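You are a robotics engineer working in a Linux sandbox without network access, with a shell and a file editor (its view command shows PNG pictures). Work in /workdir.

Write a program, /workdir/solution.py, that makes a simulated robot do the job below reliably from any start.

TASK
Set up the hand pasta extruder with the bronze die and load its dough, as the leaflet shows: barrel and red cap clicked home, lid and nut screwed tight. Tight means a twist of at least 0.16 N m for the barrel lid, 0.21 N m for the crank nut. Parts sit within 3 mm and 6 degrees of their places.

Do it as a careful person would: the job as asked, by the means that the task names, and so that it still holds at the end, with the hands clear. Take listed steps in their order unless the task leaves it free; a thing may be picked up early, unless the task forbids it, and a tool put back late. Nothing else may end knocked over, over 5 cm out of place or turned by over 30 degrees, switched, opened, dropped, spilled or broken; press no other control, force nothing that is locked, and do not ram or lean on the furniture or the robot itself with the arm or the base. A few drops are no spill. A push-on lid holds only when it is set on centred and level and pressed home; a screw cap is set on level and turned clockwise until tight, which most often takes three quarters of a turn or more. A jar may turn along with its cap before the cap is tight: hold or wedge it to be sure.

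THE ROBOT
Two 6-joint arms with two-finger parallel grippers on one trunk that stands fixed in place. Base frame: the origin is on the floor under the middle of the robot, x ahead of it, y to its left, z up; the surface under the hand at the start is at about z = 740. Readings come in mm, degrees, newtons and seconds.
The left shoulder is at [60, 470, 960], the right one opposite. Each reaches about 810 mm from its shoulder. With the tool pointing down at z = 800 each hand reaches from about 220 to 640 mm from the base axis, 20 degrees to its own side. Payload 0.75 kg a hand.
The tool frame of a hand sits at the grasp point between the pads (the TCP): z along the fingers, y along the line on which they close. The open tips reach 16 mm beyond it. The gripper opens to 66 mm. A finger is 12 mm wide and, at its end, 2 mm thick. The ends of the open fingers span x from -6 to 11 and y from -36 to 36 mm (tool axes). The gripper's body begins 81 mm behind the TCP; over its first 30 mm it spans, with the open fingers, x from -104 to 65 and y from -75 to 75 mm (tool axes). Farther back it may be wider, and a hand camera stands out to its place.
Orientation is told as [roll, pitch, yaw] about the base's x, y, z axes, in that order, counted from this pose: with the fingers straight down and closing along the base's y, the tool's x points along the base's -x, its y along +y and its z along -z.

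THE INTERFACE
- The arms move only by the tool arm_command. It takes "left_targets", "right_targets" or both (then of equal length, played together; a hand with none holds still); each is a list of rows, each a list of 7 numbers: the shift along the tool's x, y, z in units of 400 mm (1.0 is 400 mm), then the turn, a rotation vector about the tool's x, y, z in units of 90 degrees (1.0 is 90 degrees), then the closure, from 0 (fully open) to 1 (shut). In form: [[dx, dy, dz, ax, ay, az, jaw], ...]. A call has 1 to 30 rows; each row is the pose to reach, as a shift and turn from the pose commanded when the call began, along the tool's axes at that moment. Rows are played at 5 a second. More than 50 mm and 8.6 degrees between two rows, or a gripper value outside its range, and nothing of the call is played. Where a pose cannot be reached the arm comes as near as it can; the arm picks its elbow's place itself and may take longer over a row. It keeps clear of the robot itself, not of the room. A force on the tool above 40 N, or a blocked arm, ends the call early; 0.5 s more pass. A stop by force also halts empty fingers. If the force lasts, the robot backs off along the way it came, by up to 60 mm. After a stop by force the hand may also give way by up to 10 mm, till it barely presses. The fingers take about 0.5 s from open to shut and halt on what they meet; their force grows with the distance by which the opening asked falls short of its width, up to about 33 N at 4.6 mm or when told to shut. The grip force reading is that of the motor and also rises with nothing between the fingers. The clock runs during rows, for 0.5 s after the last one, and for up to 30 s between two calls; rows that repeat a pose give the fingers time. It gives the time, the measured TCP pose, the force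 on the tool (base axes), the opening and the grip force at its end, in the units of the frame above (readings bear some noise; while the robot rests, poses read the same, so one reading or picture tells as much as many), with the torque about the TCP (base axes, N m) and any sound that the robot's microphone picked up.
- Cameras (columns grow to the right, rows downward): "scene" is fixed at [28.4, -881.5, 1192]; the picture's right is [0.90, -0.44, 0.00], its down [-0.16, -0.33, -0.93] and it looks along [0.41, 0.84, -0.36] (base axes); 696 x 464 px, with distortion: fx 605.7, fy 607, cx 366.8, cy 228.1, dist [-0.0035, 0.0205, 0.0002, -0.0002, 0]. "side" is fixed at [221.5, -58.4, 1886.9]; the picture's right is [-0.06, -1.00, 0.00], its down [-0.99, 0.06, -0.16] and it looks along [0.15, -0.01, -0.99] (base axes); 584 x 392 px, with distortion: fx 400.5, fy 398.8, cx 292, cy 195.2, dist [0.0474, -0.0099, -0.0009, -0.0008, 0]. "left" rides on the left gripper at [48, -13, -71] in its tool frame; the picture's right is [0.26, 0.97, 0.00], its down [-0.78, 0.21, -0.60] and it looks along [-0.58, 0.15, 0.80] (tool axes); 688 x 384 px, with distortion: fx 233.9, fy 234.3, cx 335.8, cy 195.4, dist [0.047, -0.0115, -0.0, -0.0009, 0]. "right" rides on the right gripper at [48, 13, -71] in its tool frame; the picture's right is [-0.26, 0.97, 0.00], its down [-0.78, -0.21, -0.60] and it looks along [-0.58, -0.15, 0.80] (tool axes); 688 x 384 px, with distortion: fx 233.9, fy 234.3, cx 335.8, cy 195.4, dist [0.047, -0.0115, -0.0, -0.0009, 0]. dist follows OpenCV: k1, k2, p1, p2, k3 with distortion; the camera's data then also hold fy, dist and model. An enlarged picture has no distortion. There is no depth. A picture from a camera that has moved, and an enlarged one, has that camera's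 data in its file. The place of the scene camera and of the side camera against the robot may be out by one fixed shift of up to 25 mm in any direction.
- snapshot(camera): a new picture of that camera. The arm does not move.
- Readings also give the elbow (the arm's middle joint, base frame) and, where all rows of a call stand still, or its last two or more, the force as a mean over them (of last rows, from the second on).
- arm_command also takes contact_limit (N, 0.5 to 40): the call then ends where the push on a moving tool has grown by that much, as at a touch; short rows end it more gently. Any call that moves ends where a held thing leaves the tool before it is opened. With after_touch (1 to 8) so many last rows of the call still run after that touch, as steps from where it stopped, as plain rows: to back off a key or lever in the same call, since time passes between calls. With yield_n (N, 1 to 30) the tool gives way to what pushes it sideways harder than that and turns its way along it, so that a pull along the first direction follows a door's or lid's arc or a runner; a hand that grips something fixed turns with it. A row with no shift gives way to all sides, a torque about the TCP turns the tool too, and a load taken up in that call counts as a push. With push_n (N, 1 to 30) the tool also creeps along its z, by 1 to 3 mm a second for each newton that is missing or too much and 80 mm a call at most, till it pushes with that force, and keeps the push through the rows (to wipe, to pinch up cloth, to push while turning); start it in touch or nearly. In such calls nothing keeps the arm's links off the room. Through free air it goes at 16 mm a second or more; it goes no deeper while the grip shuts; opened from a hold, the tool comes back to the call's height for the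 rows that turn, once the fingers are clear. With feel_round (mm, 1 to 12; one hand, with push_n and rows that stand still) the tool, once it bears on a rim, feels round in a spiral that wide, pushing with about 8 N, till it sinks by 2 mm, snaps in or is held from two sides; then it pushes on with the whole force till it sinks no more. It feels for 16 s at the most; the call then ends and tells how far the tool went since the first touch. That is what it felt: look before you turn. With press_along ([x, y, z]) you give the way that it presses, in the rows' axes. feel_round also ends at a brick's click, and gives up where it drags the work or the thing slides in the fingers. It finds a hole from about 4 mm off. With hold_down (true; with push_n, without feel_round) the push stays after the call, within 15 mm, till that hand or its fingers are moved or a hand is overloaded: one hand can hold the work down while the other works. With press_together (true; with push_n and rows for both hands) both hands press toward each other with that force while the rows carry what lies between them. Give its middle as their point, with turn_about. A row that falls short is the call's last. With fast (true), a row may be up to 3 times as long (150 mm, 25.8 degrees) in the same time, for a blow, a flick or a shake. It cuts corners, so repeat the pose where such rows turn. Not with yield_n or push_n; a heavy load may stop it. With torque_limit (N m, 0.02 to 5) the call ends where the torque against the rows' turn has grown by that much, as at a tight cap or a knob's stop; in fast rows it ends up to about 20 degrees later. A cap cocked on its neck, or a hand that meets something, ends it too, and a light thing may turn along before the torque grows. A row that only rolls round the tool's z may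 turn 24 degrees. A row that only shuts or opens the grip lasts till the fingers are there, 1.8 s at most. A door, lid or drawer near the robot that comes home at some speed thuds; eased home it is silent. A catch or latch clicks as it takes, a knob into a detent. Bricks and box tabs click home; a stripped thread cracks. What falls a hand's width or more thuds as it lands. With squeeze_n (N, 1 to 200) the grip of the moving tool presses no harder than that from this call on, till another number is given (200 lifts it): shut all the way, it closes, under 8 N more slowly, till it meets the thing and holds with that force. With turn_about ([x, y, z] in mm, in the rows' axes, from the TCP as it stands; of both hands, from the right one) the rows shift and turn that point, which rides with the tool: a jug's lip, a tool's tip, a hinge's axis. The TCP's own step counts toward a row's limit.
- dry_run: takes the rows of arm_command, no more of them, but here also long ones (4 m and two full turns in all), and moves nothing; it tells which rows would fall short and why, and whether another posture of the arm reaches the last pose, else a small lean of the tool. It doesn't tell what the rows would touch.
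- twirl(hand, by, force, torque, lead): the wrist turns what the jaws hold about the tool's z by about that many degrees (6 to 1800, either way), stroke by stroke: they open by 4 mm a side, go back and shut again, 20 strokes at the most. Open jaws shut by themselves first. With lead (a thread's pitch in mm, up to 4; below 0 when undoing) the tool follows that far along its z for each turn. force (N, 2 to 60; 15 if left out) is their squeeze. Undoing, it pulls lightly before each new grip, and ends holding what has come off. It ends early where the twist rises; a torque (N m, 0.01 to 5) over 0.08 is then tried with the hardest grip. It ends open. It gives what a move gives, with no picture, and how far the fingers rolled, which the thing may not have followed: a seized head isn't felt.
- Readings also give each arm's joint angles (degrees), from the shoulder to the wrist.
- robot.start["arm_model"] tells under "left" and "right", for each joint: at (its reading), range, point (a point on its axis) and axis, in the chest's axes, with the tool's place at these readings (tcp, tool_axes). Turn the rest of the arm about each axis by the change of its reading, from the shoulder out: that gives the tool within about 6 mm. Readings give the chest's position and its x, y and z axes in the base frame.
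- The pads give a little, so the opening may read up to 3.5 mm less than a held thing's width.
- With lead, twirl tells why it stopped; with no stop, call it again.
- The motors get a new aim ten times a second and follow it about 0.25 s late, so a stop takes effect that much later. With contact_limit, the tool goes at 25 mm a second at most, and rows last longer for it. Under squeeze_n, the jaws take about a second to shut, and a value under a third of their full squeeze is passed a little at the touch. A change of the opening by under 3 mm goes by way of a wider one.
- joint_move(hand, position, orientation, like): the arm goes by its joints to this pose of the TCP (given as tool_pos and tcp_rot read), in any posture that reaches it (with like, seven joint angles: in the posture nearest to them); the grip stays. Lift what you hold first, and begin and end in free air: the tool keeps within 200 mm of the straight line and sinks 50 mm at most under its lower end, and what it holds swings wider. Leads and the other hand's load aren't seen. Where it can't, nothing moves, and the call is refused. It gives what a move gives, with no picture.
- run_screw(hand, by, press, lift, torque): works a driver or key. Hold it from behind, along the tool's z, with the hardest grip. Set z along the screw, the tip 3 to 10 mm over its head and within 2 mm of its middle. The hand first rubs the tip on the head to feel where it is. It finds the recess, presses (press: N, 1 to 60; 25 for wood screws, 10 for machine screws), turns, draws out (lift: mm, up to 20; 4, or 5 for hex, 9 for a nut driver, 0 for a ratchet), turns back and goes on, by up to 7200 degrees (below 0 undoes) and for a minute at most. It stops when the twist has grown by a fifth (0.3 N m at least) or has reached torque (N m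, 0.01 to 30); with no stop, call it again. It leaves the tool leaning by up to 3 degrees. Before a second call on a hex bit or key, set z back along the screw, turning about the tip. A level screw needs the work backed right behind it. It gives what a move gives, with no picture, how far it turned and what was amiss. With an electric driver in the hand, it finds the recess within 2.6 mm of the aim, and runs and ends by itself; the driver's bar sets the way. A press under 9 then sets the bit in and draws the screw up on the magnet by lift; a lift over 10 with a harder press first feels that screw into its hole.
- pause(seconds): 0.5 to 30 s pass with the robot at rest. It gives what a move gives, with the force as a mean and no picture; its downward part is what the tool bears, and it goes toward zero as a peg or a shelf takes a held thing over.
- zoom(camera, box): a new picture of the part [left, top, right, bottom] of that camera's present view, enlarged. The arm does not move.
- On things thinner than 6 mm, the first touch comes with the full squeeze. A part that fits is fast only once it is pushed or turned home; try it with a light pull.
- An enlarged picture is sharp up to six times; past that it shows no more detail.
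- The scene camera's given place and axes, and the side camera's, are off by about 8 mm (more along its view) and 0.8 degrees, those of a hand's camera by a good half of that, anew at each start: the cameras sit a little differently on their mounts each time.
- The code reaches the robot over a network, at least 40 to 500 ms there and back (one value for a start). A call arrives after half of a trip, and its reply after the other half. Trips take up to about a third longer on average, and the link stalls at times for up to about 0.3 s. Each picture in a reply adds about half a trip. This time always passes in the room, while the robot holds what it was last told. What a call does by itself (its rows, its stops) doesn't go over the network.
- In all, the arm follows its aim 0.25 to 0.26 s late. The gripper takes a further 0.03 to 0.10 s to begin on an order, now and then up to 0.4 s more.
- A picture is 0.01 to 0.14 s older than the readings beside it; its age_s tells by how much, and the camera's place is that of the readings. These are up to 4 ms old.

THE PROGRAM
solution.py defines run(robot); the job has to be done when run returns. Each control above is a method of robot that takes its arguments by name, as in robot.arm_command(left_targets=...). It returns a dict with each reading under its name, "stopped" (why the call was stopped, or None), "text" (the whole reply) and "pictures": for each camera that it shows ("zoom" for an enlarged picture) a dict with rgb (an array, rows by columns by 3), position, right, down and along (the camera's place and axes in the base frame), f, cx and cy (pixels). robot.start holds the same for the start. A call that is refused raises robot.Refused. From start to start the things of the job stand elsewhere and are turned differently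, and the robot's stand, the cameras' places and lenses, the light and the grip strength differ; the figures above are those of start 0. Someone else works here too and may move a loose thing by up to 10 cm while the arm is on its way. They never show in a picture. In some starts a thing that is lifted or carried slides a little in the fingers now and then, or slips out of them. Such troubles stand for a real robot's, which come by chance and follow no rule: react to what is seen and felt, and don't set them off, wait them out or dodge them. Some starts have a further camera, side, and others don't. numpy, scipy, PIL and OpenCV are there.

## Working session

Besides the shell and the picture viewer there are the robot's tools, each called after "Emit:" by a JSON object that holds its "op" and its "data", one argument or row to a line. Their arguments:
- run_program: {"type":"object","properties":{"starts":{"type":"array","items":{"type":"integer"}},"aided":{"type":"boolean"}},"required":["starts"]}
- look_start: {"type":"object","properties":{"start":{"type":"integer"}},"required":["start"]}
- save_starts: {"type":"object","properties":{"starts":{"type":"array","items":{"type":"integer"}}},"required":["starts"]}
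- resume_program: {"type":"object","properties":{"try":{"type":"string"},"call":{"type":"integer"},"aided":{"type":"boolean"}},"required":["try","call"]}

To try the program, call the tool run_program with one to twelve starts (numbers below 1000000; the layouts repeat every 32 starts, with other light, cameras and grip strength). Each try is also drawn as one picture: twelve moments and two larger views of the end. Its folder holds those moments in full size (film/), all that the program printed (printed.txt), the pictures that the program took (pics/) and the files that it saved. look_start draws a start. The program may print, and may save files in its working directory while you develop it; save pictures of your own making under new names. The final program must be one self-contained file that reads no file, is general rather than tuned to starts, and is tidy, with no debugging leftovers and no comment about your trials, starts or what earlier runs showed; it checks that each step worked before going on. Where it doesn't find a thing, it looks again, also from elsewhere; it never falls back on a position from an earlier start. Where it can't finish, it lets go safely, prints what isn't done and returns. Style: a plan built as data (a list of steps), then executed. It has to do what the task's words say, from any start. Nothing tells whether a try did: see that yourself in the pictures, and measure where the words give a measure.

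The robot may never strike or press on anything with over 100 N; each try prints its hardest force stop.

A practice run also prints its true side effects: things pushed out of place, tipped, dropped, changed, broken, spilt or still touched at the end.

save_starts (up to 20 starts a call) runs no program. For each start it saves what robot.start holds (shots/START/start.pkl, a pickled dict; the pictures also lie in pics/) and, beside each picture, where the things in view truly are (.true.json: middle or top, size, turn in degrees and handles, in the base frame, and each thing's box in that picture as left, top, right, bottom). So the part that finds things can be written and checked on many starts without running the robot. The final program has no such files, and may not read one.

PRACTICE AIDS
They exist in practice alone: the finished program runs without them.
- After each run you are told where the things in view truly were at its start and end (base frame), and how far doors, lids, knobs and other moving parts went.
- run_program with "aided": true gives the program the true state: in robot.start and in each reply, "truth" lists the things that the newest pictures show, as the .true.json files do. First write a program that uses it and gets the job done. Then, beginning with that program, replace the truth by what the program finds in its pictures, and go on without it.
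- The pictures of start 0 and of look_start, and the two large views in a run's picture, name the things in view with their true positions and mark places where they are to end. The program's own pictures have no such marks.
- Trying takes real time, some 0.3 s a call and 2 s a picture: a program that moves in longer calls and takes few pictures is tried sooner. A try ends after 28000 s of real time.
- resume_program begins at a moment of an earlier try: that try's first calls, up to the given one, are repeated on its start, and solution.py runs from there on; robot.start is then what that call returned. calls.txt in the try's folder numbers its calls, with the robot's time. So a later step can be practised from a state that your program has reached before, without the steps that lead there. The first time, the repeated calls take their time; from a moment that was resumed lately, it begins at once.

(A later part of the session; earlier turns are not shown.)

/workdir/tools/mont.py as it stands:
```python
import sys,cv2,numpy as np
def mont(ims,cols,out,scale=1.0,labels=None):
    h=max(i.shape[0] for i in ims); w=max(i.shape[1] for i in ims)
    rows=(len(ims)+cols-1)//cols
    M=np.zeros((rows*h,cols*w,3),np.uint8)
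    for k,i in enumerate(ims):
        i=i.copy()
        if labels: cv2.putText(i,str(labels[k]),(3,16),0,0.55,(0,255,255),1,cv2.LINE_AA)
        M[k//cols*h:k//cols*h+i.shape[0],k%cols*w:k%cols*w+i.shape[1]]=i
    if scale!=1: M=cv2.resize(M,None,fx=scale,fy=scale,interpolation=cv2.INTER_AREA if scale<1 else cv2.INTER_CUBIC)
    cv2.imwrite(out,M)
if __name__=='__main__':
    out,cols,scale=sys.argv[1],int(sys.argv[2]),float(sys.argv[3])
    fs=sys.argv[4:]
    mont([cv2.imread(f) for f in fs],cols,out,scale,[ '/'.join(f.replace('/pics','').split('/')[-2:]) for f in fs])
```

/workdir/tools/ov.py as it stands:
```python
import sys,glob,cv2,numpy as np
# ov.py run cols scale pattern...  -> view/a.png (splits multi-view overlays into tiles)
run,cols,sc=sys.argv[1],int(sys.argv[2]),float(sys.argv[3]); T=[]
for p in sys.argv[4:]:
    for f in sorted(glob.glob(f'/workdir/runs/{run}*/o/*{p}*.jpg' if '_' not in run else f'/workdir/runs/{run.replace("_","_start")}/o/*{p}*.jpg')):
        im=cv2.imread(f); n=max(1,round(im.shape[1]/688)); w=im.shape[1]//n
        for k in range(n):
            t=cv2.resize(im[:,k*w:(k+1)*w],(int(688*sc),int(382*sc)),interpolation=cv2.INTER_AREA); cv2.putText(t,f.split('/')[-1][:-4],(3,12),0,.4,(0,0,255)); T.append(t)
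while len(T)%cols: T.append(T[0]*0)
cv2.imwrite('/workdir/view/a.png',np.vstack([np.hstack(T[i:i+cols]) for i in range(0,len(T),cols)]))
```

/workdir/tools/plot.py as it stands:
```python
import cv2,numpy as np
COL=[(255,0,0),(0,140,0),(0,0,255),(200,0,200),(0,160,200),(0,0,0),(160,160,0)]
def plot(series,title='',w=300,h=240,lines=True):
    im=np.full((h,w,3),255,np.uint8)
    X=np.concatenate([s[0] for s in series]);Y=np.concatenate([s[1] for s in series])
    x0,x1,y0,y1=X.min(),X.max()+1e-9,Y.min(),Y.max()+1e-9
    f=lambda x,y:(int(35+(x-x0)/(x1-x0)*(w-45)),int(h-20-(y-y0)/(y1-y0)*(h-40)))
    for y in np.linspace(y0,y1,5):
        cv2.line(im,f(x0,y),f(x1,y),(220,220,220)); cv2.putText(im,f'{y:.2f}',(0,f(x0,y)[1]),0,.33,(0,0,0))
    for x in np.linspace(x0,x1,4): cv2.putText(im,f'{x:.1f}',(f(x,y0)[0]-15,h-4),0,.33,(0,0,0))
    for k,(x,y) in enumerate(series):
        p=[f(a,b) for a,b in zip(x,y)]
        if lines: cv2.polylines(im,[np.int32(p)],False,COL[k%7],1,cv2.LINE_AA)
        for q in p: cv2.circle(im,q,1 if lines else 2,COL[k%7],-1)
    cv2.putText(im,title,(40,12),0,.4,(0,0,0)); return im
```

View /workdir/view/a.png

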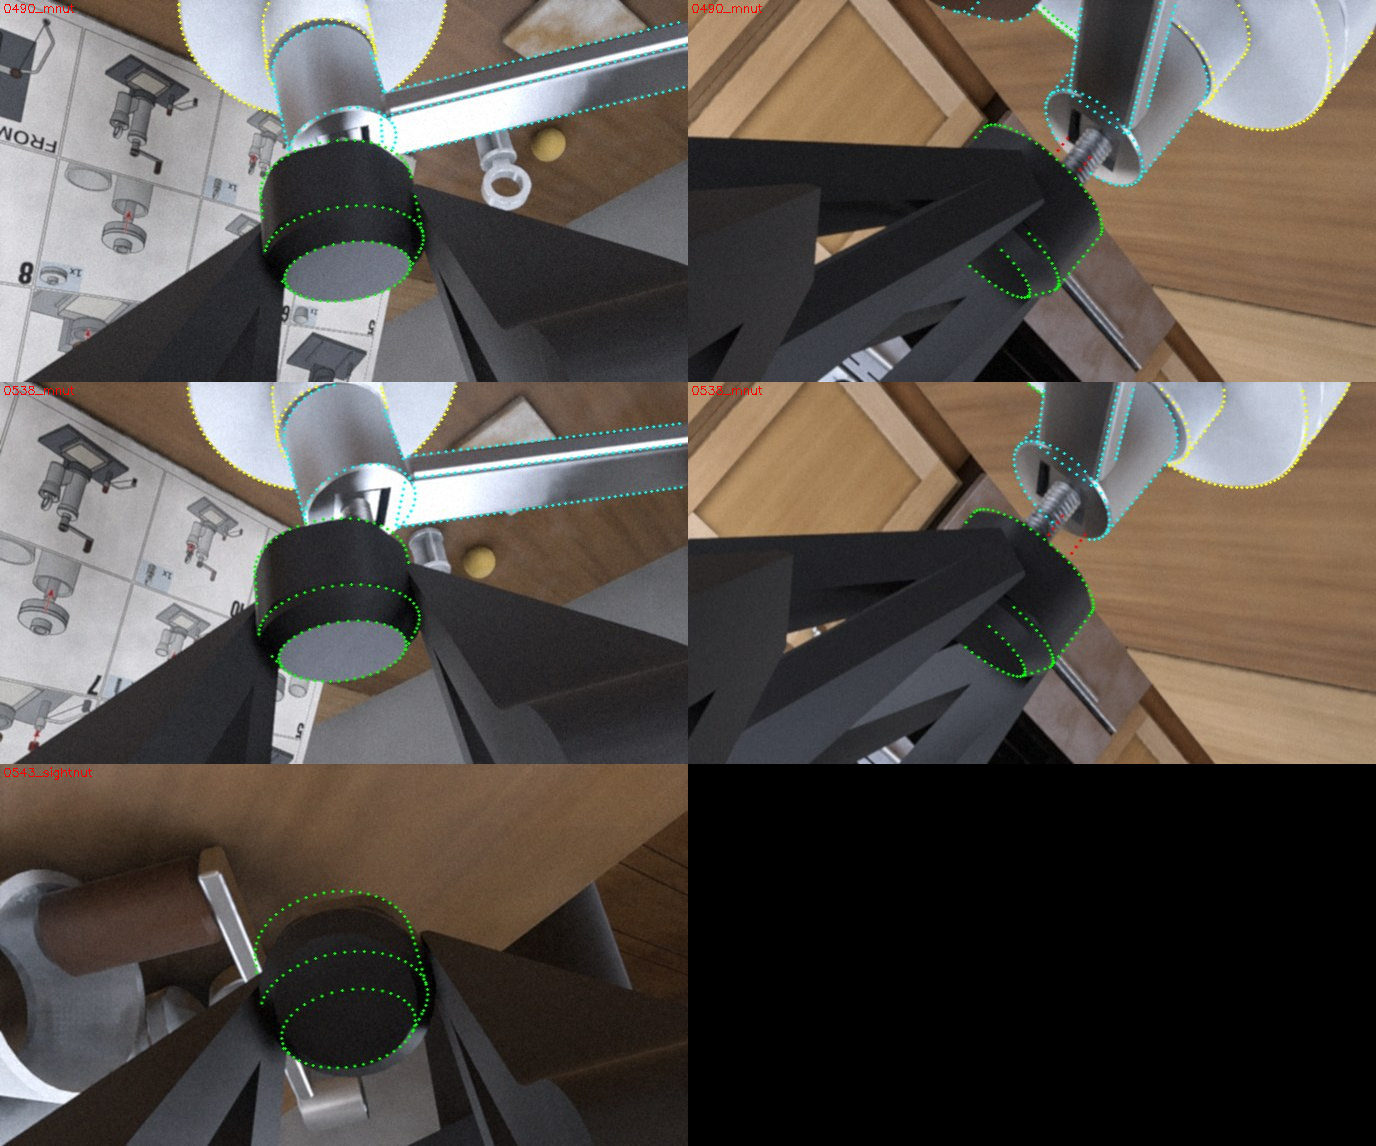

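```bash
cd /workdir; cat src/80_handling.py
```

```text
# ---------------------------------------------------------------- choosing grips

STAND_OFF = 70.0
RETREAT = np.array([shift(z=-back) for back in np.linspace(0, STAND_OFF, 15)])
LIFT = np.array([shift(z=15), shift(z=50)])
SLANTED_LIFTS = [np.array([shift(*carry(turn("z", heading), (out, 0, up)) * share) for share in (0.3, 1)])
                 for out, up in ((30, 45), (60, 30), (90, 15)) for heading in range(0, 360, 45)]
TURNING_LOAD = 140000    # a part's bulk, in points of its skin, times its lever at which it may turn in the fingers
GRAZE = 3.0    # how much larger than the hand its model of spheres is
EASY = 9.0    # the effort above which a part had better be set down and taken anew
HARD = 8.0    # the effort at one end of a move above which it is worth making room


def effort(hand, part, pose, way, grip, tools, margin=20):
    """What it costs to take or leave the part at a pose, for tool poses in its frame; infinite if it cannot be done.

    `way` lists the shifts by which the held part passes on its way from that pose.
    """
    empty = [pose @ tools @ shift(z=-back) for back in (0, 8, 20, 40, STAND_OFF)]
    postures = hand.linkage.joints(np.array(empty + [step @ pose @ tools for step in way]))
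    costs = hand.strain(postures, margin).max(0) + (lean(empty[0] @ turn("x", 180)) / 60) ** 2
    costs[np.ptp(postures, axis=0).max(-1) > 60] = np.inf
    levers = np.cross(pose[:3, :3] @ (part.kind.centre - grip.place), UP)
    costs += np.abs(empty[0][..., :3, 1] @ levers * len(part.shape.skin) / TURNING_LOAD) ** 3
    for tried in hand.tried:
        costs += 5 * np.exp(-(((empty[0] - tried) / [0.7, 0.7, 0.7, 30]) ** 2).sum((-1, -2)))
    room, ghost = np.full(costs.shape, 30.0), Part(part.name, pose)
    floor = min(TABLE, ghost.points[:, 2].min())
    for k, batch in enumerate(postures):
        fit_so_far = np.isfinite(costs) & (room > -GRAZE)
        if fit_so_far.any():
            free = hand.room(batch[fit_so_far], hand.cell.but(part), grip.opening)
            if k < len(empty):
                free = np.minimum(free, 4 * hand.room(batch[fit_so_far], [ghost], grip.opening, floor) - 1)
            room[fit_so_far] = np.minimum(room[fit_so_far], free)
    return np.where(room > -GRAZE, costs + 8 / np.maximum(room, 1) + 6 * np.maximum(1 - room, 0), np.inf)


def efforts(cell, part, pose, way, alike=False):
    """The efforts for both hands and all grips; with `alike`, any pose that looks like this one will do."""
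    table, period = {}, part.kind.period
    for hand, grip in itertools.product(cell.hands, part.kind.grips):
        twins = part.kind.twins(np.eye(4)) if alike and period else np.eye(4)[None]
        costs = effort(hand, part, pose, way, grip, twins[:, None, None] @ grip.poses, 20 if alike else 12).min(0)
        table[hand, grip] = costs.min(1, keepdims=True) if alike and not period else costs
    return table


def least_of(table):
    return min(costs.min() for costs in table.values())


def cheapest(taking, leaving):
    """The (cost, hand, grip, tool pose) that does best for both ends of a move."""
    choices = []
    for (hand, grip), costs in taking.items():
        costs = costs + leaving[hand, grip] + grip.cost
        best = np.unravel_index(costs.argmin(), costs.shape)
        choices.append((costs[best], hand, grip, grip.poses[best]))
    return min(choices, key=first)


def best_twin(hand, goal, way):
    """Of the poses that look like the goal, the one to which the held part is brought most easily."""
    part = hand.held
    twins = part.kind.twins(np.eye(4))
    costs = effort(hand, part, goal, way, hand.grip, twins @ inv(part.local))
    if np.isinf(costs.min()):
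        postures = hand.linkage.joints(goal @ twins @ inv(part.local))
        costs = -np.minimum(hand.room(postures, hand.cell.but(part), hand.grip.opening), hand.linkage.slack(postures))
    return goal @ twins[costs.argmin()]


def way_up(cell, part):
    """The shifts by which a part is lifted: straight up, or out from under what overhangs it."""
    def room(lift):
        path = part.points + np.outer(np.linspace(0, 1, 9), lift[-1, :3, 3])[:, None]
        away = np.min([thing.distance(path.reshape(-1, 3)) for thing in cell.but(part)], 0).reshape(9, -1).min(1)
        return min(away[1:].min() - min(away[0], 6), -0.5)

    return LIFT if room(LIFT) == -0.5 else max([LIFT] + SLANTED_LIFTS, key=room)


def free_places(cell, part, shunned=(), rest=np.eye(4)):
    """Poses for a part at roomy places on the table, before the stand and to either side of it."""
    front = cell["stand"].pose[0, 3] + TOP_MIDDLE[0] - TOP_HALF[0]
    rest = part.kind.centred(rest)
    reach = norm(carry(rest, part.shape.skin)[:, :2], axis=1).max() + 5
    grid = np.array(list(itertools.product(np.arange(front + reach + 25, 520, 10), np.arange(-450, 451, 10.0))))
    others = np.concatenate([thing.points for thing in cell.things if thing is not part])
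    room = cKDTree(others[:, :2]).query(grid)[0] - reach
    for thing in shunned:
        room[norm(grid - thing.middle[:2], axis=1) < thing.shape.radius + reach + 40] = -999
    spots = []
    for wish in ((330, 0), (380, -130), (380, 130), (400, -280), (400, 280)):
        k = (np.minimum(room, 55) - 0.2 * norm(grid - wish, axis=1)).argmax()
        if room[k] > 12 and all(norm(grid[k] - spot) > 50 for spot in spots):
            spots.append(grid[k])
    yaws = range(0, 360 if 1 < lean(rest) < 179 else part.kind.period or 1, 45)
    return [shift(*spot, TABLE) @ turn("z", yaw) @ rest for spot in spots for yaw in yaws]


def tippy(part):
    """Whether a part hardly stands by itself, so that it had better be laid down or not let go at all."""
    return part.name == "barrel"


def stopover(cell, part, taking, leaving=None, shunned=()):
    """The (effort, first move, pose) of the best way to the goal by way of a place on the table."""
    best = (np.inf, None, None)
    for rest in part.kind.rests[2::-1] if tippy(part) else [np.eye(4)]:
        for pose in free_places(cell, part, shunned, rest):
            onward = 30 * (tippy(part) and lean(rest) < 1)
            if onward < best[0]:
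                onward += cheapest(efforts(cell, part, pose, LIFT), leaving or dict.fromkeys(taking, 0))[0]
            if onward < best[0]:
                move = cheapest(taking, efforts(cell, part, pose, LIFT, True))
                best = min(best, (move[0] + onward, move, pose), key=first)
            if best[0] < EASY + least_of(taking):
                return best
    return best


def turnover(cell, part, taking):
    """Like a stopover, for an overturned part: it is let go where it tips onto its foot, or else laid on its side."""
    best = (np.inf, None, None)
    tipped = [part.kind.lowered(turn("y", tip) @ turn("z", side))
              for tip in (35, 75) for side in range(0, part.kind.period or 1, 90)]
    for rest in sorted(tipped + part.kind.rests[1:], key=lean):
        for pose in free_places(cell, part, rest=rest) if lean(rest) < min(lean(part.pose) - 30, 10 * best[0]) else ():
            move = cheapest(taking, efforts(cell, part, pose, LIFT, True))
            best = min(best, (move[0] + lean(rest) / 10, move, pose), key=first)
    return best


def best_pivot(cell, part, taking, leaving):
    """Like a stopover, but for a part that is not let go: the hand tilts round it, by the angle given last."""
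    best = (np.inf, None, None, None)
    usable = [key for key in taking if np.isfinite(taking[key].min(0) + leaving[key].min(0)).any()]
    for pose, (hand, grip) in itertools.product(free_places(cell, part), usable):
        halfway = effort(hand, part, pose, LIFT, grip, grip.poses)
        for heading in range(halfway.shape[1]):
            for low, high in stretches(np.isfinite(halfway[:, heading])):
                legs = [(costs[hand, grip] + halfway)[low:high + 1, heading] for costs in (taking, leaving)]
                start, end = low + np.argmin(legs, 1)
                move = (np.min(legs, 1).sum() + grip.cost, hand, grip, grip.poses[start, heading])
                best = min(best, (move[0], move, pose, TILTS[end] - TILTS[start]), key=first)
        if best[0] < EASY:
            break
    return best


# ---------------------------------------------------------------- handling a part

def close_in(hand, pose, within=2.5):
    """Moves the fingers along their length to a pose, and again with a corrected aim if they miss it."""
    offset, away = np.zeros(3), norm(gap(hand.tool.pose, pose)[:3])
    for attempt in range(3):
        if attempt:
            hand.glide(shift(*offset) @ pose @ shift(z=-25), 8)
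        hand.glide(shift(*offset) @ pose, 8, via=[] if attempt else [pose @ shift(z=-0.6 * away)])
        miss = gap(hand.tool.pose, pose)[:3]
        log('  close in', miss)  #dev
        if norm(miss) < within + attempt:
            return
        offset += np.clip(0.6 * miss, -2.5, 2.5)
    raise Trouble(f"the {hand.side} hand does not get there")


def grasp(hand, part):
    hand.shut(hand.grip.squeeze)
    if not -5 < hand.width - hand.grip.width < 2.5:
        raise Trouble(f"the {part.name} is not between the fingers")


def take(hand, part, grip, tool, lift):
    """Lifts a part with the tool at a given pose in its frame, unless it is no longer where it was."""
    planned = part.pose @ tool
    hand.tried.append(planned)
    go(hand, planned @ shift(z=-STAND_OFF))
    hand.open()
    if not sight(hand, part, at_rest(part)):
        hand.cell.note(part, found=False)
        return False
    moved = gap(planned, part.pose @ tool)
    log('take', part.name, hand.side, 'tilt', 180 - lean(tool), 'moved', moved)  #dev
    if norm(moved) < 8:
        hand.engage(grip)
        close_in(hand, part.pose @ tool)
        grasp(hand, part)
        hand.held, part.home = part, part.pose
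        part.ride(hand.tool)
        part.local = shift(y=-carry(part.local, grip.place)[1]) @ part.local
        bring(hand, lift @ part.pose)
        check_hold(hand)
    return hand.held is part


def bring(hand, pose, pace=8.0, wrench=None, via=()):
    """Moves the held part straight to a pose, or by way of others."""
    grip = inv(hand.held.local)
    hand.glide(pose @ grip, pace, wrench, [stop @ grip for stop in via])


def swing(hand, axis, tool, end, pace, **options):
    """Takes the tool, given in the frame `axis`, round that frame's z axis to an angle."""
    start = end + wrap(bearing((inv(axis) @ hand.tool.pose @ inv(tool))[:, 0]) - end)
    hand.trace(axis @ turn("z", np.linspace(start, end, 120)) @ tool, abs(end - start) / pace, **options)


def check_hold(hand):
    """Measures how the part sits in the fingers, in which it may have slid or turned. In doubt both hands look."""
    part, other = hand.held, hand.other
    if hand.width > hand.grip.width - 8:
        view, pads = hand.zoom(part.points, 18), hand.tool.pose @ shift(2, 0, 8)
        if match([view], part, IN_HAND, spun(part), 0.78):
            return
        if other.unseen(part.points, other.tool.pose, [part]) > 0.4 or norm(part.middle - other.tool.middle) > 450:
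            other.open()
            other.travel(other.vantage(part.points, 280, 30, part.middle - view.eye, ignore=[part]))
        if hunt([view, other.zoom(part.points, 35)], part, pads, 0.5):
            return
    raise Trouble(f"the {part.name} has slipped")


def release(hand):
    """Opens the fingers and draws them back."""
    if hand.held:
        hand.held.ride(None)
    opening, hand.held, hand.grip = hand.grip.opening, None, None
    hand.open(min(max(opening, hand.width + 6), 66))
    poses = hand.tool.pose @ RETREAT
    slack = hand.linkage.slack(hand.linkage.joints(poses))
    hand.glide(poses[np.minimum.accumulate(slack) >= min(slack[0], -2)][-1], 10)


def lower(hand, pose):
    """Stands the held part at a pose on the table, even if it cannot be made out in the fingers."""
    part = hand.held
    go(hand, LIFT[-1] @ pose @ inv(part.local))
    with contextlib.suppress(Trouble):
        check_hold(hand)
    bring(hand, shift(z=15) @ pose)
    bring(hand, shift(z=-2) @ pose, 3)
    log('  set down', gap(pose, part.pose))  #dev


def set_down(hand, pose):
    """Leaves the held part at a pose on the table. If it may tip or roll from there, it is listed as missing."""
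    part = hand.held
    lower(hand, pose)
    release(hand)
    part.pose = pose
    hand.cell.note(part, found=bool(lean(pose) < 5 or tippy(part)))


def pivot(hand, pose, angle):
    """Stands the held part on the table, tilts the hand round it in a light pinch, and lifts it again."""
    part = hand.held
    lower(hand, pose)
    park(hand.other)
    hand.shut(3)
    axis, pose = hand.tool.pose @ shift(*carry(part.local, hand.grip.place)) @ turn("x", 90), part.pose
    try:
        swing(hand, axis, inv(axis) @ hand.tool.pose, angle, 2.5)
    finally:
        part.pose = pose
    log('  pivot', angle, carry(part.local, hand.grip.place), hand.width, hand.reply['grasp_force'])  #dev
    grasp(hand, part)
    bring(hand, LIFT[-1] @ pose)
    check_hold(hand)


def make_room(cell, part, pose, way, alike=False):
    """The efforts for a part at a pose, after moving off any loose parts that bar the way there."""
    def difficulty(gone):
        for other in gone:
            cell.things.remove(other)
        table, load = efforts(cell, part, pose, way, alike), carry(way @ pose, part.kind.probes).reshape(-1, 3)
        hit = alike and any(other.distance(load).min() < 6 for other in cell.loose_parts(part))
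        for other in gone:
            cell.note(other)
        return min(least_of(table), 50) + 50 * hit, table

    now, table = difficulty([])
    if now < HARD:
        return table
    barring = cell.loose_parts(Part(part.name, pose))[:6]
    enough = max(difficulty(barring)[0] + 3, HARD)
    for other in barring[::-1] if now > enough else ():
        if difficulty([thing for thing in barring if thing is not other])[0] < enough:
            barring.remove(other)
    for other in barring if now > enough else ():
        set_aside(cell, other, Part(part.name, way[-1] @ pose))
    return difficulty([])[1]


def set_aside(cell, part, *shunned):
    for _ in range(4):
        if part in cell.missing:
            find_again(cell, part)
        taking = efforts(cell, part, part.pose, LIFT)
        cost, move, pose = stopover(cell, part, taking, shunned=[part, *shunned])
        log('aside', part.name, cost)  #dev
        if np.isinf(cost):
            break
        if take(move[1], part, *move[2:], LIFT[-1]):
            return set_down(move[1], best_twin(move[1], pose, LIFT))
    raise Trouble(f"the {part.name} cannot be moved aside")


def fetch(cell, part, goal, way, lift=None):
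    """Takes up a part in a grip in which it can be brought to the goal. Returns the hand."""
    leaving = make_room(cell, part, goal, way, True)
    for _ in range(8):
        if part in cell.missing:
            find_again(cell, part)
        lift = way_up(cell, part) if lift is None else lift
        taking = make_room(cell, part, part.pose, lift)
        move = cheapest(taking, leaving)
        plans = [(move[0], move, None, None)]
        if move[0] > (EASY if len(lift) > 1 else 50):
            plans += [best_pivot(cell, part, taking, leaving) if tippy(part) else
                      (*stopover(cell, part, taking, leaving), None)]
        if min(plans, key=first)[0] > least_of(taking) + 20:
            if tippy(part):
                plans = [(*stopover(cell, part, taking), None)]
            elif lean(part.pose) > 60:
                plans += [(*turnover(cell, part, taking), None)]
        cost, move, pose, angle = min(plans, key=first)
        log('fetch', part.name, *[p[0] for p in plans], *([] if pose is None else [pose[:2, 3], bearing(pose[:, 0]), angle]), '' if lift is LIFT else lift[-1, :3, 3])  #dev
        if np.isinf(cost):
            raise Trouble(f"there is no way to grip the {part.name}")
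        hand = move[1]
        if take(hand, part, *move[2:], lift[-1]):
            if angle:
                pivot(hand, pose, angle)
            if pose is None or angle is not None:
                return hand
            set_down(hand, best_twin(hand, pose, LIFT))
        lift = None
    raise Trouble(f"the {part.name} could not be taken")


def put_away(hand):
    """Sets the held part down where it lay, or else in whatever way its place in the fingers allows."""
    part = hand.held
    poses = [pose for rest in part.kind.rests for pose in free_places(hand.cell, part, rest=rest)]
    choices = []
    for pose in [part.home] * bool(part.home[2, 3] < TABLE + 45) + poses:
        twins = part.kind.twins(np.eye(4))
        costs = effort(hand, part, pose, LIFT, hand.grip, twins @ inv(part.local)) + lean(pose) / 10
        choices.append((costs.min() + 3 * (pose is not part.home), pose @ twins[costs.argmin()]))
    set_down(hand, min(choices, key=first)[1])


def let_go(hand):
    """Frees a hand after a mishap: what it still holds goes back where it lay, what it has lost is listed as missing."""
    part = hand.held
    if part:
        with contextlib.suppress(Stopped):
            hand.wait(8)
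        if hand.width > 3 or sight(hand, part, IN_HAND):
            put_away(hand)
        else:
            hand.cell.note(part, found=False)
    if hand.grip:
        release(hand)
```

```bash
cd /workdir; export OMP_NUM_THREADS=1; python3 tools/ov.py 052_29 2 1 0487_ 0505_ 0535_; cat tools/lib.py | head -80; cat /tmp/ld.py
```

```text
import glob,sys,pickle,json,time,os
sys.path.insert(0,'/workdir/tools')
for _f in sorted(glob.glob('/workdir/src/[0-9][0-9]_*.py')):
    exec(compile(open(_f).read(),_f,'exec'))
from mont import mont
from plot import plot
np.set_printoptions(suppress=True,linewidth=220,precision=2)
def campose(p):
    T=np.eye(4); R=np.c_[p['right'],p['down'],p['along']]; u,_,v=np.linalg.svd(R); T[:3,:3]=u@v; T[:3,3]=p['position']; return T
def overlay(view,bodies,k=1,crop=None,most=900,col=None):
    im=cv2.resize(np.ascontiguousarray(view.rgb[:,:,::-1]),None,fx=k,fy=k,interpolation=cv2.INTER_CUBIC); allp=[]
    for i,b in enumerate(bodies):
        o=Outline(view,b,most)
        if len(o.rows)<1: continue
        o.project(); allp.append(o.pixels)
        for p in (o.pixels+.5)*k-.5: cv2.circle(im,tuple(int(x) for x in np.round(p*16)),16,col or [(0,255,0),(255,0,255),(0,255,255),(255,255,0),(0,0,255)][i%5],-1,cv2.LINE_AA,4)
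    if crop and allp:
        p=allp[0]*k; c=(p.min(0)+p.max(0))/2; r=np.ptp(p,axis=0).max()/2*1.12+4; s=crop/(2*r)
        im=cv2.warpAffine(im,np.array([[s,0,crop/2-s*c[0]],[0,s,crop/2-s*c[1]]]),(crop,crop),flags=cv2.INTER_AREA)
    return im
TN={'small floured pan':'pan','swing wire arm':'wire arm','bronze rigatoni die':'die','hopper funnel':'funnel','feed auger':'auger','extruder crank':'crank','firm dough ball':'ball','loop pusher':'pusher','post cap':'cap','extruder barrel':'barrel','barrel lid':'lid','crank nut':'nut','steel spaghetti die':'steel die','extruder stand':'stand','dough board':'board','drying block':'block'}
def undist(p):
    K=np.array([[p['f'],0,p['cx']],[0,p['fy'],p['cy']],[0,0,1]]); K2=K.copy(); K2[1,1]=p['f']
    return dict(p,rgb=cv2.undistort(p['rgb'],K,np.array(p['dist']),None,K2))
class Still:
    def __init__(s,n): s.start=pickle.load(open(f'/workdir/shots/{n}/start.pkl','rb'))
    def zoom(s,camera,box): return {'pictures':{'zoom':undist(s.start['pictures'][camera])}}
def loadpic(f):
    p=json.load(open(f[:-4]+'.json')); p['rgb']=cv2.imread(f)[:,:,::-1].copy(); return p
def records(f):
    out=[]
    for g in sorted(glob.glob(f)):
        with open(g,'rb') as h:
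            while True:
                try: out.append(pickle.load(h))
                except EOFError: break
    return out
def thaw(r):
    tag,n,V,B,S=r; P={t['name']:Part({'ball2':'second ball'}.get(t['name'],t['name']),t['pose']) for t in S+B}
    views=[View({**v,'rgb':cv2.imdecode(v['rgb'],1)},Body(None,v['pose']),[Body([PALM,FOREARM,UPPER_ARM,*FINGERS][i],p) for i,p in v['robot']]+list(P.values())) for v in V]
    return views,[P[t['name']] for t in B]
def log(*a): print(*[f'{x:.2f}' if isinstance(x,float) else x for x in a])
def show(*a): pass
def record(*a): pass
exec(open('/workdir/tools/lib.py').read())
def loadck(run,n):
    st=pickle.load(open(f"/workdir/runs/{run.replace('_','_start')}/ck/{n}.pkl",'rb'))
    cell=Cell(type('R',(),{'start':st['start']})()); vars(cell).update(st['cell'])
    for t in st['things']: p=Part(t['name'],t['pose']); vars(p).update(t['extra']); cell.things.append(p)
    for h,(a,l,held) in zip(cell.hands,st['hands']): vars(h).update(a); vars(h.linkage).update(l); h.update()
    for t in st['things']:
        if t['rides'] and cell[t['rides']]: cell[t['name']].ride(cell[t['rides']])
    cell.truth=st['truth']
    return cell
np.set_printoptions(precision=1)
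```

View /workdir/view/a.png

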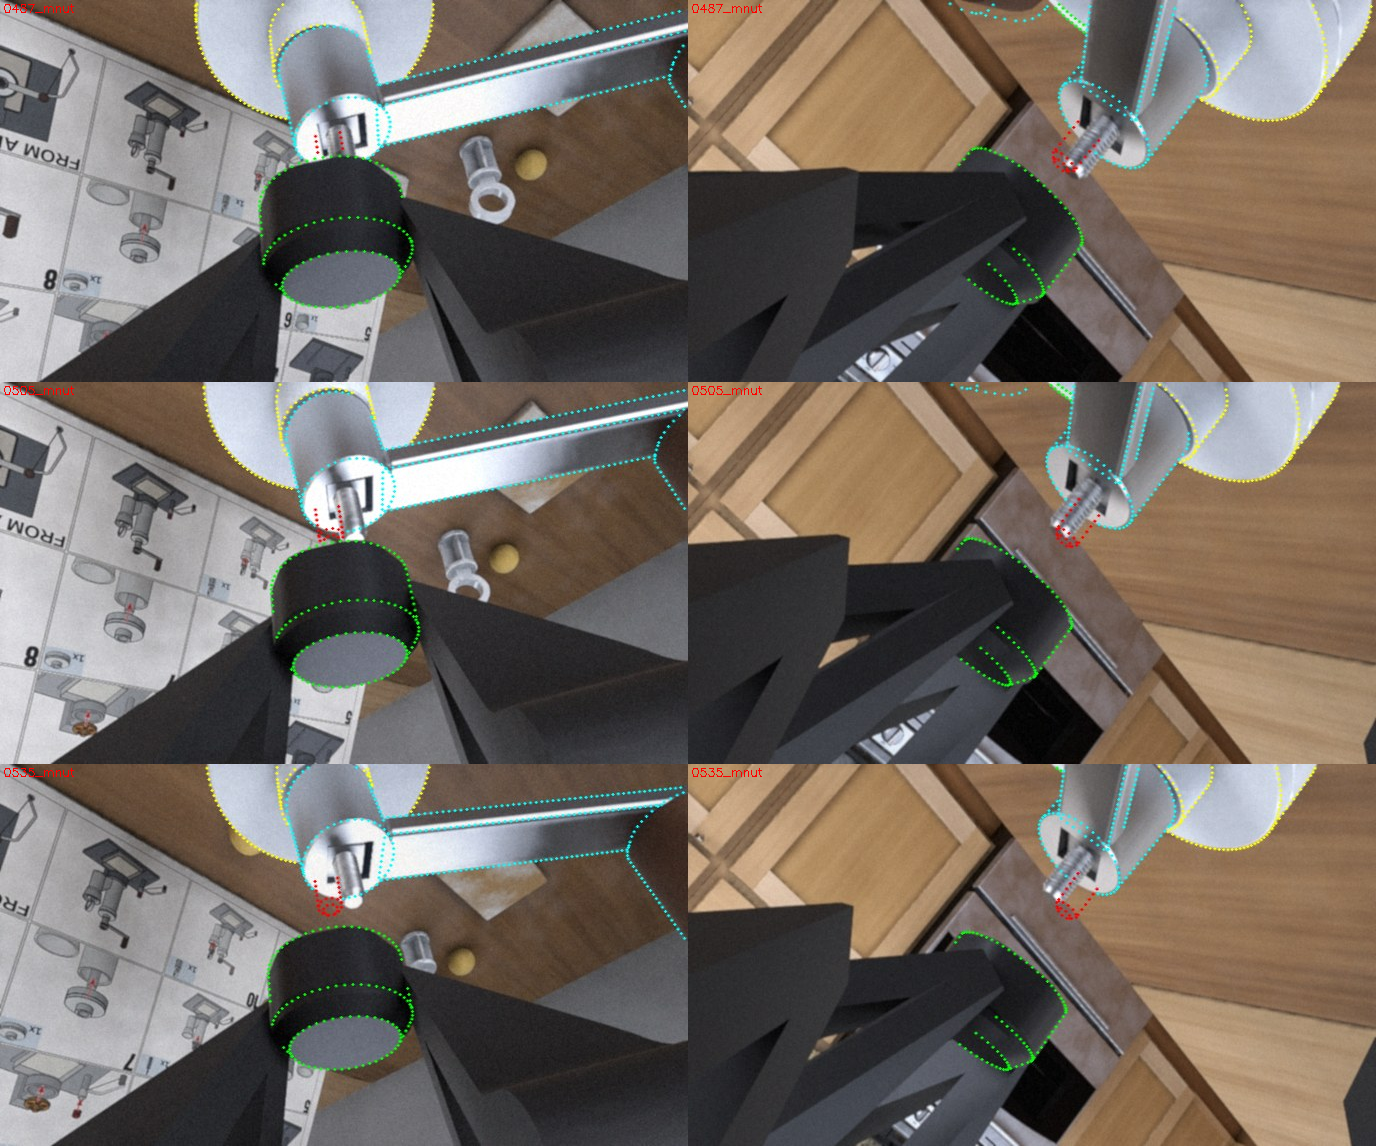

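```bash
cd /workdir; cat src/60_hand.py
```

```text
# ---------------------------------------------------------------- a hand

def finger_section(z):
    """The x and y ranges of the finger that lies on the +y side of shut jaws."""
    t = (16 - z) / 56
    return (-4 - 16 * t, 8 + 16 * t), (0.3 + 2.2 * t, 2.2 + 19.8 * t)


FINGERS = [Shape(Hull([(x, side * y, z) for z in (16, -70) for x, y in itertools.product(*finger_section(z))], 3))
           for side in (1, -1)]
FINGER_SPHERES = np.array([(x, np.mean(ys), z, 0.55 * np.ptp(ys))
                           for z in (15, 12, 8, 3, -3, -10, -19, -30, -44, -62) for xs, ys in [finger_section(z)]
                           for x in np.linspace(xs[0] + 0.45 * np.ptp(ys), xs[1] - 0.45 * np.ptp(ys), 3)])
PALM = Spheres([(x, y, -98, 24) for x in (-9, 9) for y in (-58, -29, 0, 29, 58)],
               [(x, y, -85, 15) for x in (34, 54) for y in (-13, 13)],
               [(x, 0, z, 32) for x in (-45, -80) for z in (-116, -135)],
               [(0, 0, z, 46) for z in (-135, -165, -200)])
FOREARM = Spheres([(0, 0, z, 48) for z in range(0, 300, 40)])
UPPER_ARM = Spheres([(0, 0, z, 70) for z in (150, 220, 290)])
TRUNK = [Body(Shape(Hull(list(itertools.product((0, 162), (-580, 580), (785, 835))), 200)), np.eye(4)),
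         *[Body(Spheres([(60, y, z, 78) for z in (880, 920, 960)]), np.eye(4)) for y in (-470, 470)]]
WIDE_BERTH = 22.0    # kept from where a missing part last was, and from the robot's body, near which it halts a move
LOAD_BERTH = 14.0    # by this much a carried part is taken to be larger, as it may slide in the fingers
DOWN = np.array([0, 0, -1.0, 0, 0, 0])


def paced(count):
    """Fractions of a way that take about so many rows, with a soft start and end."""
    rows = np.arange(int(count) + 3) + 1.0
    speeds = np.minimum(np.minimum(rows, rows[::-1]), 3)
    return np.cumsum(speeds) / speeds.sum()


def route(ends, stops, clear, scale):
    """A way between two ends in few clear legs, or None. A tree of ways grows from each end until they meet."""
    trees = [[[end]] for end in ends]
    for stop in stops:
        for tree in trees:
            nearest = sorted(tree, key=lambda way: norm((way[-1] - stop) * scale))[:2]
            tree += itertools.islice((way + [stop] for way in nearest if clear(way[-1], stop)), 1)
        if all(tree[-1][-1] is stop for tree in trees):
            way, rest = [ends[0]], trees[0][-1][1:] + trees[1][-1][-2::-1]
            while rest:
                k = next(k for k in reversed(range(len(rest))) if k == 0 or clear(way[-1], rest[k]))
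                way, rest = way + [rest[k]], rest[k + 1:]
            return way
    return None


class Hand:
    """One arm with its gripper and camera. Paths are arrays of joint readings; poses are true ones."""

    GIVE = np.array([1.33, 0.216, 0.252, 0.735, 1.55, 5.5])    # degrees for each N m
    SWEEP = np.array([1, 1, 0.7, 0.35, 0.35, 0.2])            # how much room a turn of each joint takes

    def __init__(self, cell, side):
        self.cell, self.side = cell, side
        self.linkage = Linkage(cell.robot.start, side)
        self.lens = cell.robot.start["pictures"][side]
        self.frame = np.array(self.lens["rgb"].shape[1::-1], float)
        self.tool = Body(PALM, np.eye(4), name=side + " hand")
        self.limbs = [Body(shape, np.eye(4), name=side + " arm") for shape in (UPPER_ARM, FOREARM)]
        self.fingers = [Body(shape, np.eye(4), self.tool, side + " finger") for shape in FINGERS]
        self.camera = Body(None, np.eye(4), self.tool)
        self.bodies = [self.tool, *self.limbs, *self.fingers]
        self.held, self.grip, self.aim, self.jaw, self.tried = None, None, None, 0.0, []
        self.trim, self.trim_doubt = np.zeros((6, 3)), np.zeros((6, 3, 3)) + np.diag([0.02, 0.003, 0.05])
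        self.read(cell.robot.start)

    @property
    def other(self):
        return next(hand for hand in self.cell.hands if hand is not self)

    def read(self, reply):
        self.reply = {key[len(self.side) + 1:]: value for key, value in reply.items() if key.startswith(self.side)}
        self.joints = self.linkage.solve(inv(self.linkage.shoulder) @ read_pose(reply, self.side))
        self.width = self.reply["gripper_width"]
        self.update()

    def ghost(self, pose):
        """The bodies that the arm would fill with its tool at another pose."""
        links = self.linkage.links(np.nan_to_num(self.linkage.joints(pose)))
        return [Body(FOREARM, links[2]), Body(PALM, pose), *[Body(f.shape, pose @ f.local) for f in self.fingers]]

    def update(self):
        links = self.linkage.links(self.joints)
        self.limbs[0].pose, self.limbs[1].pose, self.tool.pose = links[1], links[2], links[5]
        self.camera.local = self.linkage.mount()
        self.fingers[0].local, self.fingers[1].local = shift(y=self.width / 2), shift(y=-self.width / 2)

    # ---- moving

    def sync(self):
        """Gives the arm a known aim at which it rests where it is; rows count from that aim."""
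        self.aim = self.joints - self.linkage.sag(self.joints)[0] - self.trim[:, 0]
        pose = self.linkage.shoulder @ self.linkage.frames(self.aim)[-1]
        angles = Rotation.from_matrix(pose[:3, :3] @ DOWNWARD).as_euler("xyz", degrees=True)
        self.cell.call("joint_move", hand=self.side, position=pose[:3, 3].tolist(), orientation=angles.tolist(),
                       like=self.reply["joint angles"])

    def send(self, aims, **options):
        if self.aim is None:
            self.sync()
        for k in range(0, len(aims), 30):
            steps = inv(self.linkage.frames(self.aim)[-1]) @ self.linkage.frames(aims[k:k + 30])[-1]
            spins = Rotation.from_matrix(steps[:, :3, :3]).as_rotvec(degrees=True)
            rows = np.c_[steps[:, :3, 3] / 400, spins / 90, np.full(len(steps), self.jaw)]
            reply = self.cell.call("arm_command", **{self.side + "_targets": rows.tolist()}, **options)
            if reply["stopped"]:
                self.sync()
                raise Stopped(reply["stopped"])
            self.aim = aims[k:k + 30][-1]

    def follow(self, path, wrench=None, **options):
        """Follows a path, leading each joint by its friction. A wrench (N, N m) is exerted on the way."""
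        path = np.array(path)
        ways, last = [np.zeros(6)], self.joints
        for row in path:
            moves = np.abs(row - last) > 0.02
            ways.append(np.where(moves, np.sign(row - last), ways[-1]))
            last = np.where(moves, row, last)
        hang, stick = np.linspace(self.linkage.sag(path[0]), self.linkage.sag(path[-1]), len(path)).transpose(1, 0, 2)
        rests = path - hang * (1 + self.trim[:, 2]) - self.trim[:, 0]
        aims = rests + ways[1:] * (stick + self.trim[:, 1])
        aims = np.vstack([aims, aims[-1], aims[-1]])
        if wrench is not None:
            levers = self.linkage.jacobian(path[-1], carry(self.linkage.tool(path[-1]), self.tip))
            ramp = middles(norm(wrench), 4.0)
            shares = np.r_[ramp, np.ones(len(aims)), ramp[::-2]]
            aims = np.pad(aims, ((len(ramp), len(ramp[::2])), (0, 0)), "edge")
            aims += np.outer(shares, (wrench * np.repeat([np.degrees(0.001), 1], 3)) @ levers * self.GIVE)
        q0 = self.joints  #dev
        self.send(np.vstack([aims, rests[-1]]), **options)
        record('moves', (self.side, q0, path[-6:], len(path), ways[-1], aims[-1], rests[-1], self.joints, self.held and self.held.name, wrench, self.trim.copy(), sys._getframe(2).f_code.co_name, sys._getframe(3).f_code.co_name))  #dev
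        return ways[-1]

    def learn(self, misses, ways):
        """Corrects each joint's rest, friction and sag by where a free move ended."""
        effects = np.c_[np.ones(6), -ways, self.linkage.sag(self.joints)[0]]
        for miss, effect, trim, doubt in zip(misses, effects, self.trim, self.trim_doubt):
            if effect[1]:
                gain = doubt @ effect / (effect @ doubt @ effect + 0.04)
                trim += gain * np.clip(miss, -0.5, 0.5)
                doubt -= np.outer(gain, effect @ doubt)

    @property
    def tip(self):
        """The point that has to be exact, in the tool's frame: a held part's foot, or the fingertips."""
        return self.held.local[:3, 3] if self.held else np.array([0, 0, 9.0])

    @property
    def softness(self):
        """The matrix that tells by how many mm the fingertips yield to a force in N."""
        levers = self.linkage.jacobian(self.joints, carry(self.tool.pose, self.tip))[:3]
        return levers * self.GIVE @ levers.T * np.degrees(0.001)

    def trace(self, poses, rows, wrench=None, **options):
        """Moves the tool through closely spaced poses in so many rows, but slower where a joint has to hurry."""
        path = self.linkage.joints(poses)
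        steps = np.abs(np.diff(path, axis=0)).max(1)
        if self.linkage.slack(path)[1:].min() < min(-3, self.linkage.slack(path[0]) - 1) or not steps.max() < 30:
            raise Trouble(f"the {self.side} arm does not reach")
        times = np.r_[0, np.cumsum(np.maximum(steps / 9, (rows + 0.01) / len(steps)))]
        when = times[-1] * paced(times[-1])
        self.follow(np.array([np.interp(when, times, joint) for joint in path.T]).T, wrench, **options)

    def glide(self, goal, pace=12.0, wrench=None, via=()):
        """Goes straight to a pose, or by way of others, by `pace` mm a row."""
        poses, rows = [self.tool.pose], 0
        for end in (*via, goal):
            step = gap(poses[-1], end)
            length = max(norm(step[:3]) / pace, norm(step[3:]) / 5)
            poses += [nudged(poses[-1], step * share) for share in np.linspace(0, 1, int(5 * length) + 4)[1:]]
            rows += length
        self.trace(np.array(poses), rows, wrench)

    def travel(self, goal):
        """Goes to a posture by a way that is clear."""
        path = []
        for start, end in itertools.pairwise(self.way_to(goal)):
            poses = self.linkage.tool(np.linspace(start, end, 9))
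            steps = np.array([gap(a, b) for a, b in itertools.pairwise(poses)])
            rows = 8 * max(norm(steps[:, :3], axis=1).max() / 36, norm(steps[:, 3:], axis=1).max() / 7)
            path += list(start + np.outer(paced(max(rows, np.abs(end - start).max() / 9)), end - start))
        ways = self.follow(path)
        if not self.held:
            self.learn(self.joints - goal, ways)
        if np.abs(self.joints - goal).max() > 2.5:
            self.sync()
            raise Trouble(f"the {self.side} arm fell short")

    def rise(self):
        """Lifts a hand that is near the table."""
        lift = min(TABLE + 200 - self.tool.pose[2, 3], 160) / 8
        posture = self.joints + np.array([0, -1, 0.1, 0, 0.6, 0]) * lift
        if lift > 3 and self.room([posture])[0] > 15:
            self.travel(posture)

    def open(self, width=66.0):
        if self.jaw != 1 - width / 66:
            self.jaw = 1 - width / 66
            self.wait(3)

    def engage(self, grip):
        """Readies the fingers for a grip."""
        self.grip = grip
        self.open(grip.opening)

    def shut(self, squeeze):
        self.jaw = 1.0
        self.wait(5, squeeze_n=squeeze)

    def wait(self, rows, **options):
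        if self.aim is None:
            self.sync()
        self.send(np.tile(self.aim, (rows, 1)), **options)

    # ---- keeping clear

    def room(self, path, things=None, width=None, floor=None):
        """For each posture, how near the arm and its load come to the things (30 mm at most).

        With a width, the hand is taken to be empty and that far open.
        """
        links = self.linkage.links(np.nan_to_num(path))
        finger = FINGER_SPHERES + [0, (width or self.width) / 2, 0, 0]
        tool = [PALM.rows, finger, finger * [1, -1, 1, 1]]
        if self.held and not width:
            tool.append(np.insert(carry(self.held.local, self.held.kind.probes), 3, LOAD_BERTH, 1))
        if things is None:
            things, floor = self.cell.but(self.held) + self.other.bodies, self.cell.floor
        places, sizes = np.array([thing.middle for thing in things]), np.array([t.shape.radius for t in things])
        berths = [0 if isinstance(thing, Part) and thing not in self.cell.missing else WIDE_BERTH for thing in things]
        room = np.full(len(path), 30.0)
        for link, rows in [(links[2], FOREARM.rows)] + [(links[5], rows) for rows in tool]:
            group = Spheres(rows)
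            centres = carry(link, group.centres)
            room = np.minimum(room, (centres[..., 2] - group.radii).min(1) - (floor or 0))
            near = cdist(carry(link, [group.middle])[:, 0], places) < sizes + berths + group.radius + 30
            for thing, berth, which in zip(things, berths, near.T):
                if which.any():
                    away = thing.shape.distance(carry(inv(thing.pose), centres[which].reshape(-1, 3))) - berth
                    room[which] = np.minimum(room[which], (away.reshape(which.sum(), -1) - group.radii).min(1))
        return np.where(self.linkage.slack(path) < -3, -99, room)

    def way_to(self, goal, margin=15.0):
        """Postures from here to the goal between which the arm keeps clear. A load is kept level and over the table."""
        if self.linkage.slack(goal) < -3:
            raise Trouble(f"the {self.side} arm does not reach")
        ends = np.array([self.joints, goal])
        tight, tools = np.minimum(self.room(ends), margin) - 1, self.linkage.tool(ends)
        ups, nearest = tools[:, 2, :3], min(*tools[:, 0, 3] - 25, 330)

        def steady(poses):
            return cdist(poses[:, 2, :3], ups).sum(1).max() < norm(ups[1] - ups[0]) + 0.9 and poses[:, 0, 3].min() > nearest

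        def clear(a, b):
            path = np.linspace(a, b, int(norm((b - a) * self.SWEEP) / 1.2) + 3)
            need = np.minimum((tight + 0.7 * cdist(path * self.SWEEP, ends * self.SWEEP)).min(1), margin)
            return (not careful or steady(self.linkage.tool(path))) and all(
                (self.room(path[k::4]) >= need[k::4]).all() for k in (2, 0, 1, 3) if k < len(path))

        for careful, count, spread in ((self.held, 100, 1.3), (self.held, 600, 2.0), (False, 600, 2.0))[:2 + bool(self.held)]:
            if clear(*ends):
                return ends
            stops = self.detours(ends, count, spread, ups if careful else None)
            stops = stops[(self.room(stops) > margin) & (self.linkage.slack(stops) > 0)]
            way = route(ends, stops[cdist(stops * self.SWEEP, ends * self.SWEEP).sum(1).argsort()], clear, self.SWEEP)
            if way:
                return way
        raise Trouble(f"no clear way for the {self.side} arm")

    def detours(self, ends, count, spread, ups):
        """Random postures round the straight way between two. `ups` are the tool's directions that point up at its ends."""
        random = self.cell.random
        steps = random.uniform([-20, -35, -25, -15, -20, -20], [20, 3, 35, 15, 12, 20], (count, 6))
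        steps[:, 4] -= steps[:, 1] + steps[:, 2]
        shares = np.clip(random.uniform(-0.2, 1.2, (count, 1)), 0, 1)
        postures = ends[0] + shares * (ends[1] - ends[0]) + steps * random.uniform(0.1, spread, (count, 1))
        if ups is None:
            return postures
        poses = zip(self.linkage.tool(postures), ups[0] + shares * (ups[1] - ups[0]))
        return self.linkage.joints(np.array([pose @ aligning(up, pose[2, :3]) for pose, up in poses]))

    def strain(self, path, margin=12):
        """How awkward postures are, counted from a margin of slack on; infinite where out of reach."""
        slack = self.linkage.slack(path)
        cost = (np.maximum(margin - slack, 0) / 8) ** 2 + (path[..., 3] / 130) ** 2 + (path[..., 5] / 200) ** 2
        return np.where(slack > 0, cost, np.inf)

    # ---- looking

    def pixels(self, points):
        """Where points of the camera's frame lie in its own, distorted picture."""
        flat = np.clip(points[:, :2] / np.maximum(points[:, 2:], 10), -1.6, 1.6)
        spread = (flat ** 2).sum(1, keepdims=True)
        flat = flat * (1 + self.lens["dist"][0] * spread + self.lens["dist"][1] * spread ** 2)
        return [self.lens["cx"], self.lens["cy"]] + self.lens["f"] * flat

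    def zoom(self, points=None, border=6.0):
        """A view that just takes in the points with a border in mm; without points, all that the camera sees."""
        low, high = np.zeros(2), self.frame
        if points is not None:
            local, border = carry(inv(self.camera.pose), points), np.array([border, border, 0])
            low, high = np.clip([self.pixels(local - border).min(0), self.pixels(local + border).max(0)], low, high)
            half = np.maximum(high - low, self.frame / 6) / 2
            middle = np.clip((low + high) / 2, half, self.frame - half)
            low, high = middle - half, middle + half
        frame = np.clip([low, high], 0, self.frame).round(1).ravel().tolist()
        picture = self.cell.robot.zoom(camera=self.side, box=frame)["pictures"]["zoom"]
        robot = [Body(body.shape, body.pose) for body in self.fingers + self.other.bodies]
        return View(picture, Body(None, self.camera.pose), robot + self.cell.things)

    def unseen(self, points, tool, ignore):
        """The share of the points that the camera would not see with the tool at a given pose."""
        points, camera = points[::len(points) // 60 + 1], tool @ self.camera.local
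        screens = [thing for thing in self.cell.things + self.other.bodies if thing not in ignore]
        screens += [Body(finger.shape, tool @ finger.local) for finger in self.fingers]
        pixels = self.pixels(carry(inv(camera), points))
        return (((pixels < 12) | (pixels > self.frame - 12)).any(1) | screened(points, camera[:3, 3], screens)).mean()

    def vantage(self, points, distance, slope, across=None, unlike=(), ignore=(), avoid=()):
        """A clear posture from which the camera sees the points, at about this distance and downward slope.

        A view at right angles to the direction `across` is preferred, and a posture `unlike` the given ones.
        """
        heading, tilt, roll, ahead, aside, scale = self.cell.random.uniform(
            [-180, -45, -1, 10, -10, 0.85], [180, 80, 1, 38, 10, 2.2], (8000, 6)).T
        poses = pointing((0, 0, 0), heading, tilt, roll * (45 if slope < 65 else 170))
        sights = (poses @ turn("y", -ahead) @ turn("x", aside))[:, :3, 2]
        eyes = (points.min(0) + points.max(0)) / 2 - sights * distance * scale[:, None]
        poses[:, :3, 3] = eyes - (poses @ self.camera.local)[:, :3, 3]
        postures = self.linkage.joints(poses)
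        costs = self.strain(postures) + ((np.degrees(np.arcsin(-sights[:, 2])) - slope) / 15) ** 2 + 2 * scale
        costs[np.minimum(poses[:, 2, 3], eyes[:, 2]) < self.cell.floor + 40] = np.inf
        postures = np.nan_to_num(postures)
        costs += np.abs(postures - self.joints).max(1) / 90
        if across is not None:
            costs += 4 * (sights @ unit(across)) ** 2
        if len(unlike):
            costs += 200 / (cdist(postures, unlike).min(1) + 10)
        best = np.argsort(costs)[:min(300, np.isfinite(costs).sum())]
        things = self.cell.but() + self.other.bodies + list(avoid)
        best = best[self.room(postures[best], things, floor=self.cell.floor) > 15][:60] if len(best) else best
        if not len(best):
            raise Trouble(f"no place to look from for the {self.side} hand")
        choice, least = None, np.inf
        for k in best:
            if costs[k] < least:
                cost = costs[k] + 12 * self.unseen(points, poses[k], ignore)
                choice, least = (k, cost) if cost < least else (choice, least)
        return postures[choice]


class Cell:
    """The robot and all that is known about the things in front of it."""

    def __init__(self, robot):
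        self.robot, self.things, self.missing, self.views, self.heard = robot, [], [], [], ""
        self.floor = TABLE + 210    # the hands stay above the tallest part until all parts are found
        self.random = np.random.default_rng(0)
        self.hands = [Hand(self, "left"), Hand(self, "right")]

    def __getitem__(self, name):
        return next((thing for thing in self.things + self.missing if thing.name == name), None)

    def note(self, part, found=True):
        """Lists a part as one whose place is known, or as missing."""
        self.things[:] = [thing for thing in self.things if thing is not part] + [part] * found
        self.missing[:] = [thing for thing in self.missing if thing is not part] + [part] * (not found)

    @property
    def built(self):
        """The stand and all that has been fitted to it."""
        return [thing for thing in self.things if self["stand"] in thing.chain()]

    def loose_parts(self, near):
        """The other parts of the extruder that still lie about, the nearest to a part first."""
        parts = [thing for thing in self.things if thing.kind.grips and not thing.rides and thing.name != near.name]
        return sorted(parts, key=lambda part: norm(part.middle - near.middle) - part.shape.radius)

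    def but(self, *left_out):
        """All that is in the way, apart from the arms and the given things."""
        return [thing for thing in self.things + self.missing if thing not in left_out] + TRUNK

    def call(self, name, **arguments):
        try:
            reply = getattr(self.robot, name)(**arguments)
        except self.robot.Refused as refusal:
            raise Trouble(f"the robot refused a move ({refusal})") from None
        for hand in self.hands:
            hand.read(reply)
        self.heard += "".join(line for line in reply["text"].splitlines() if line.startswith("heard"))
        return reply
```

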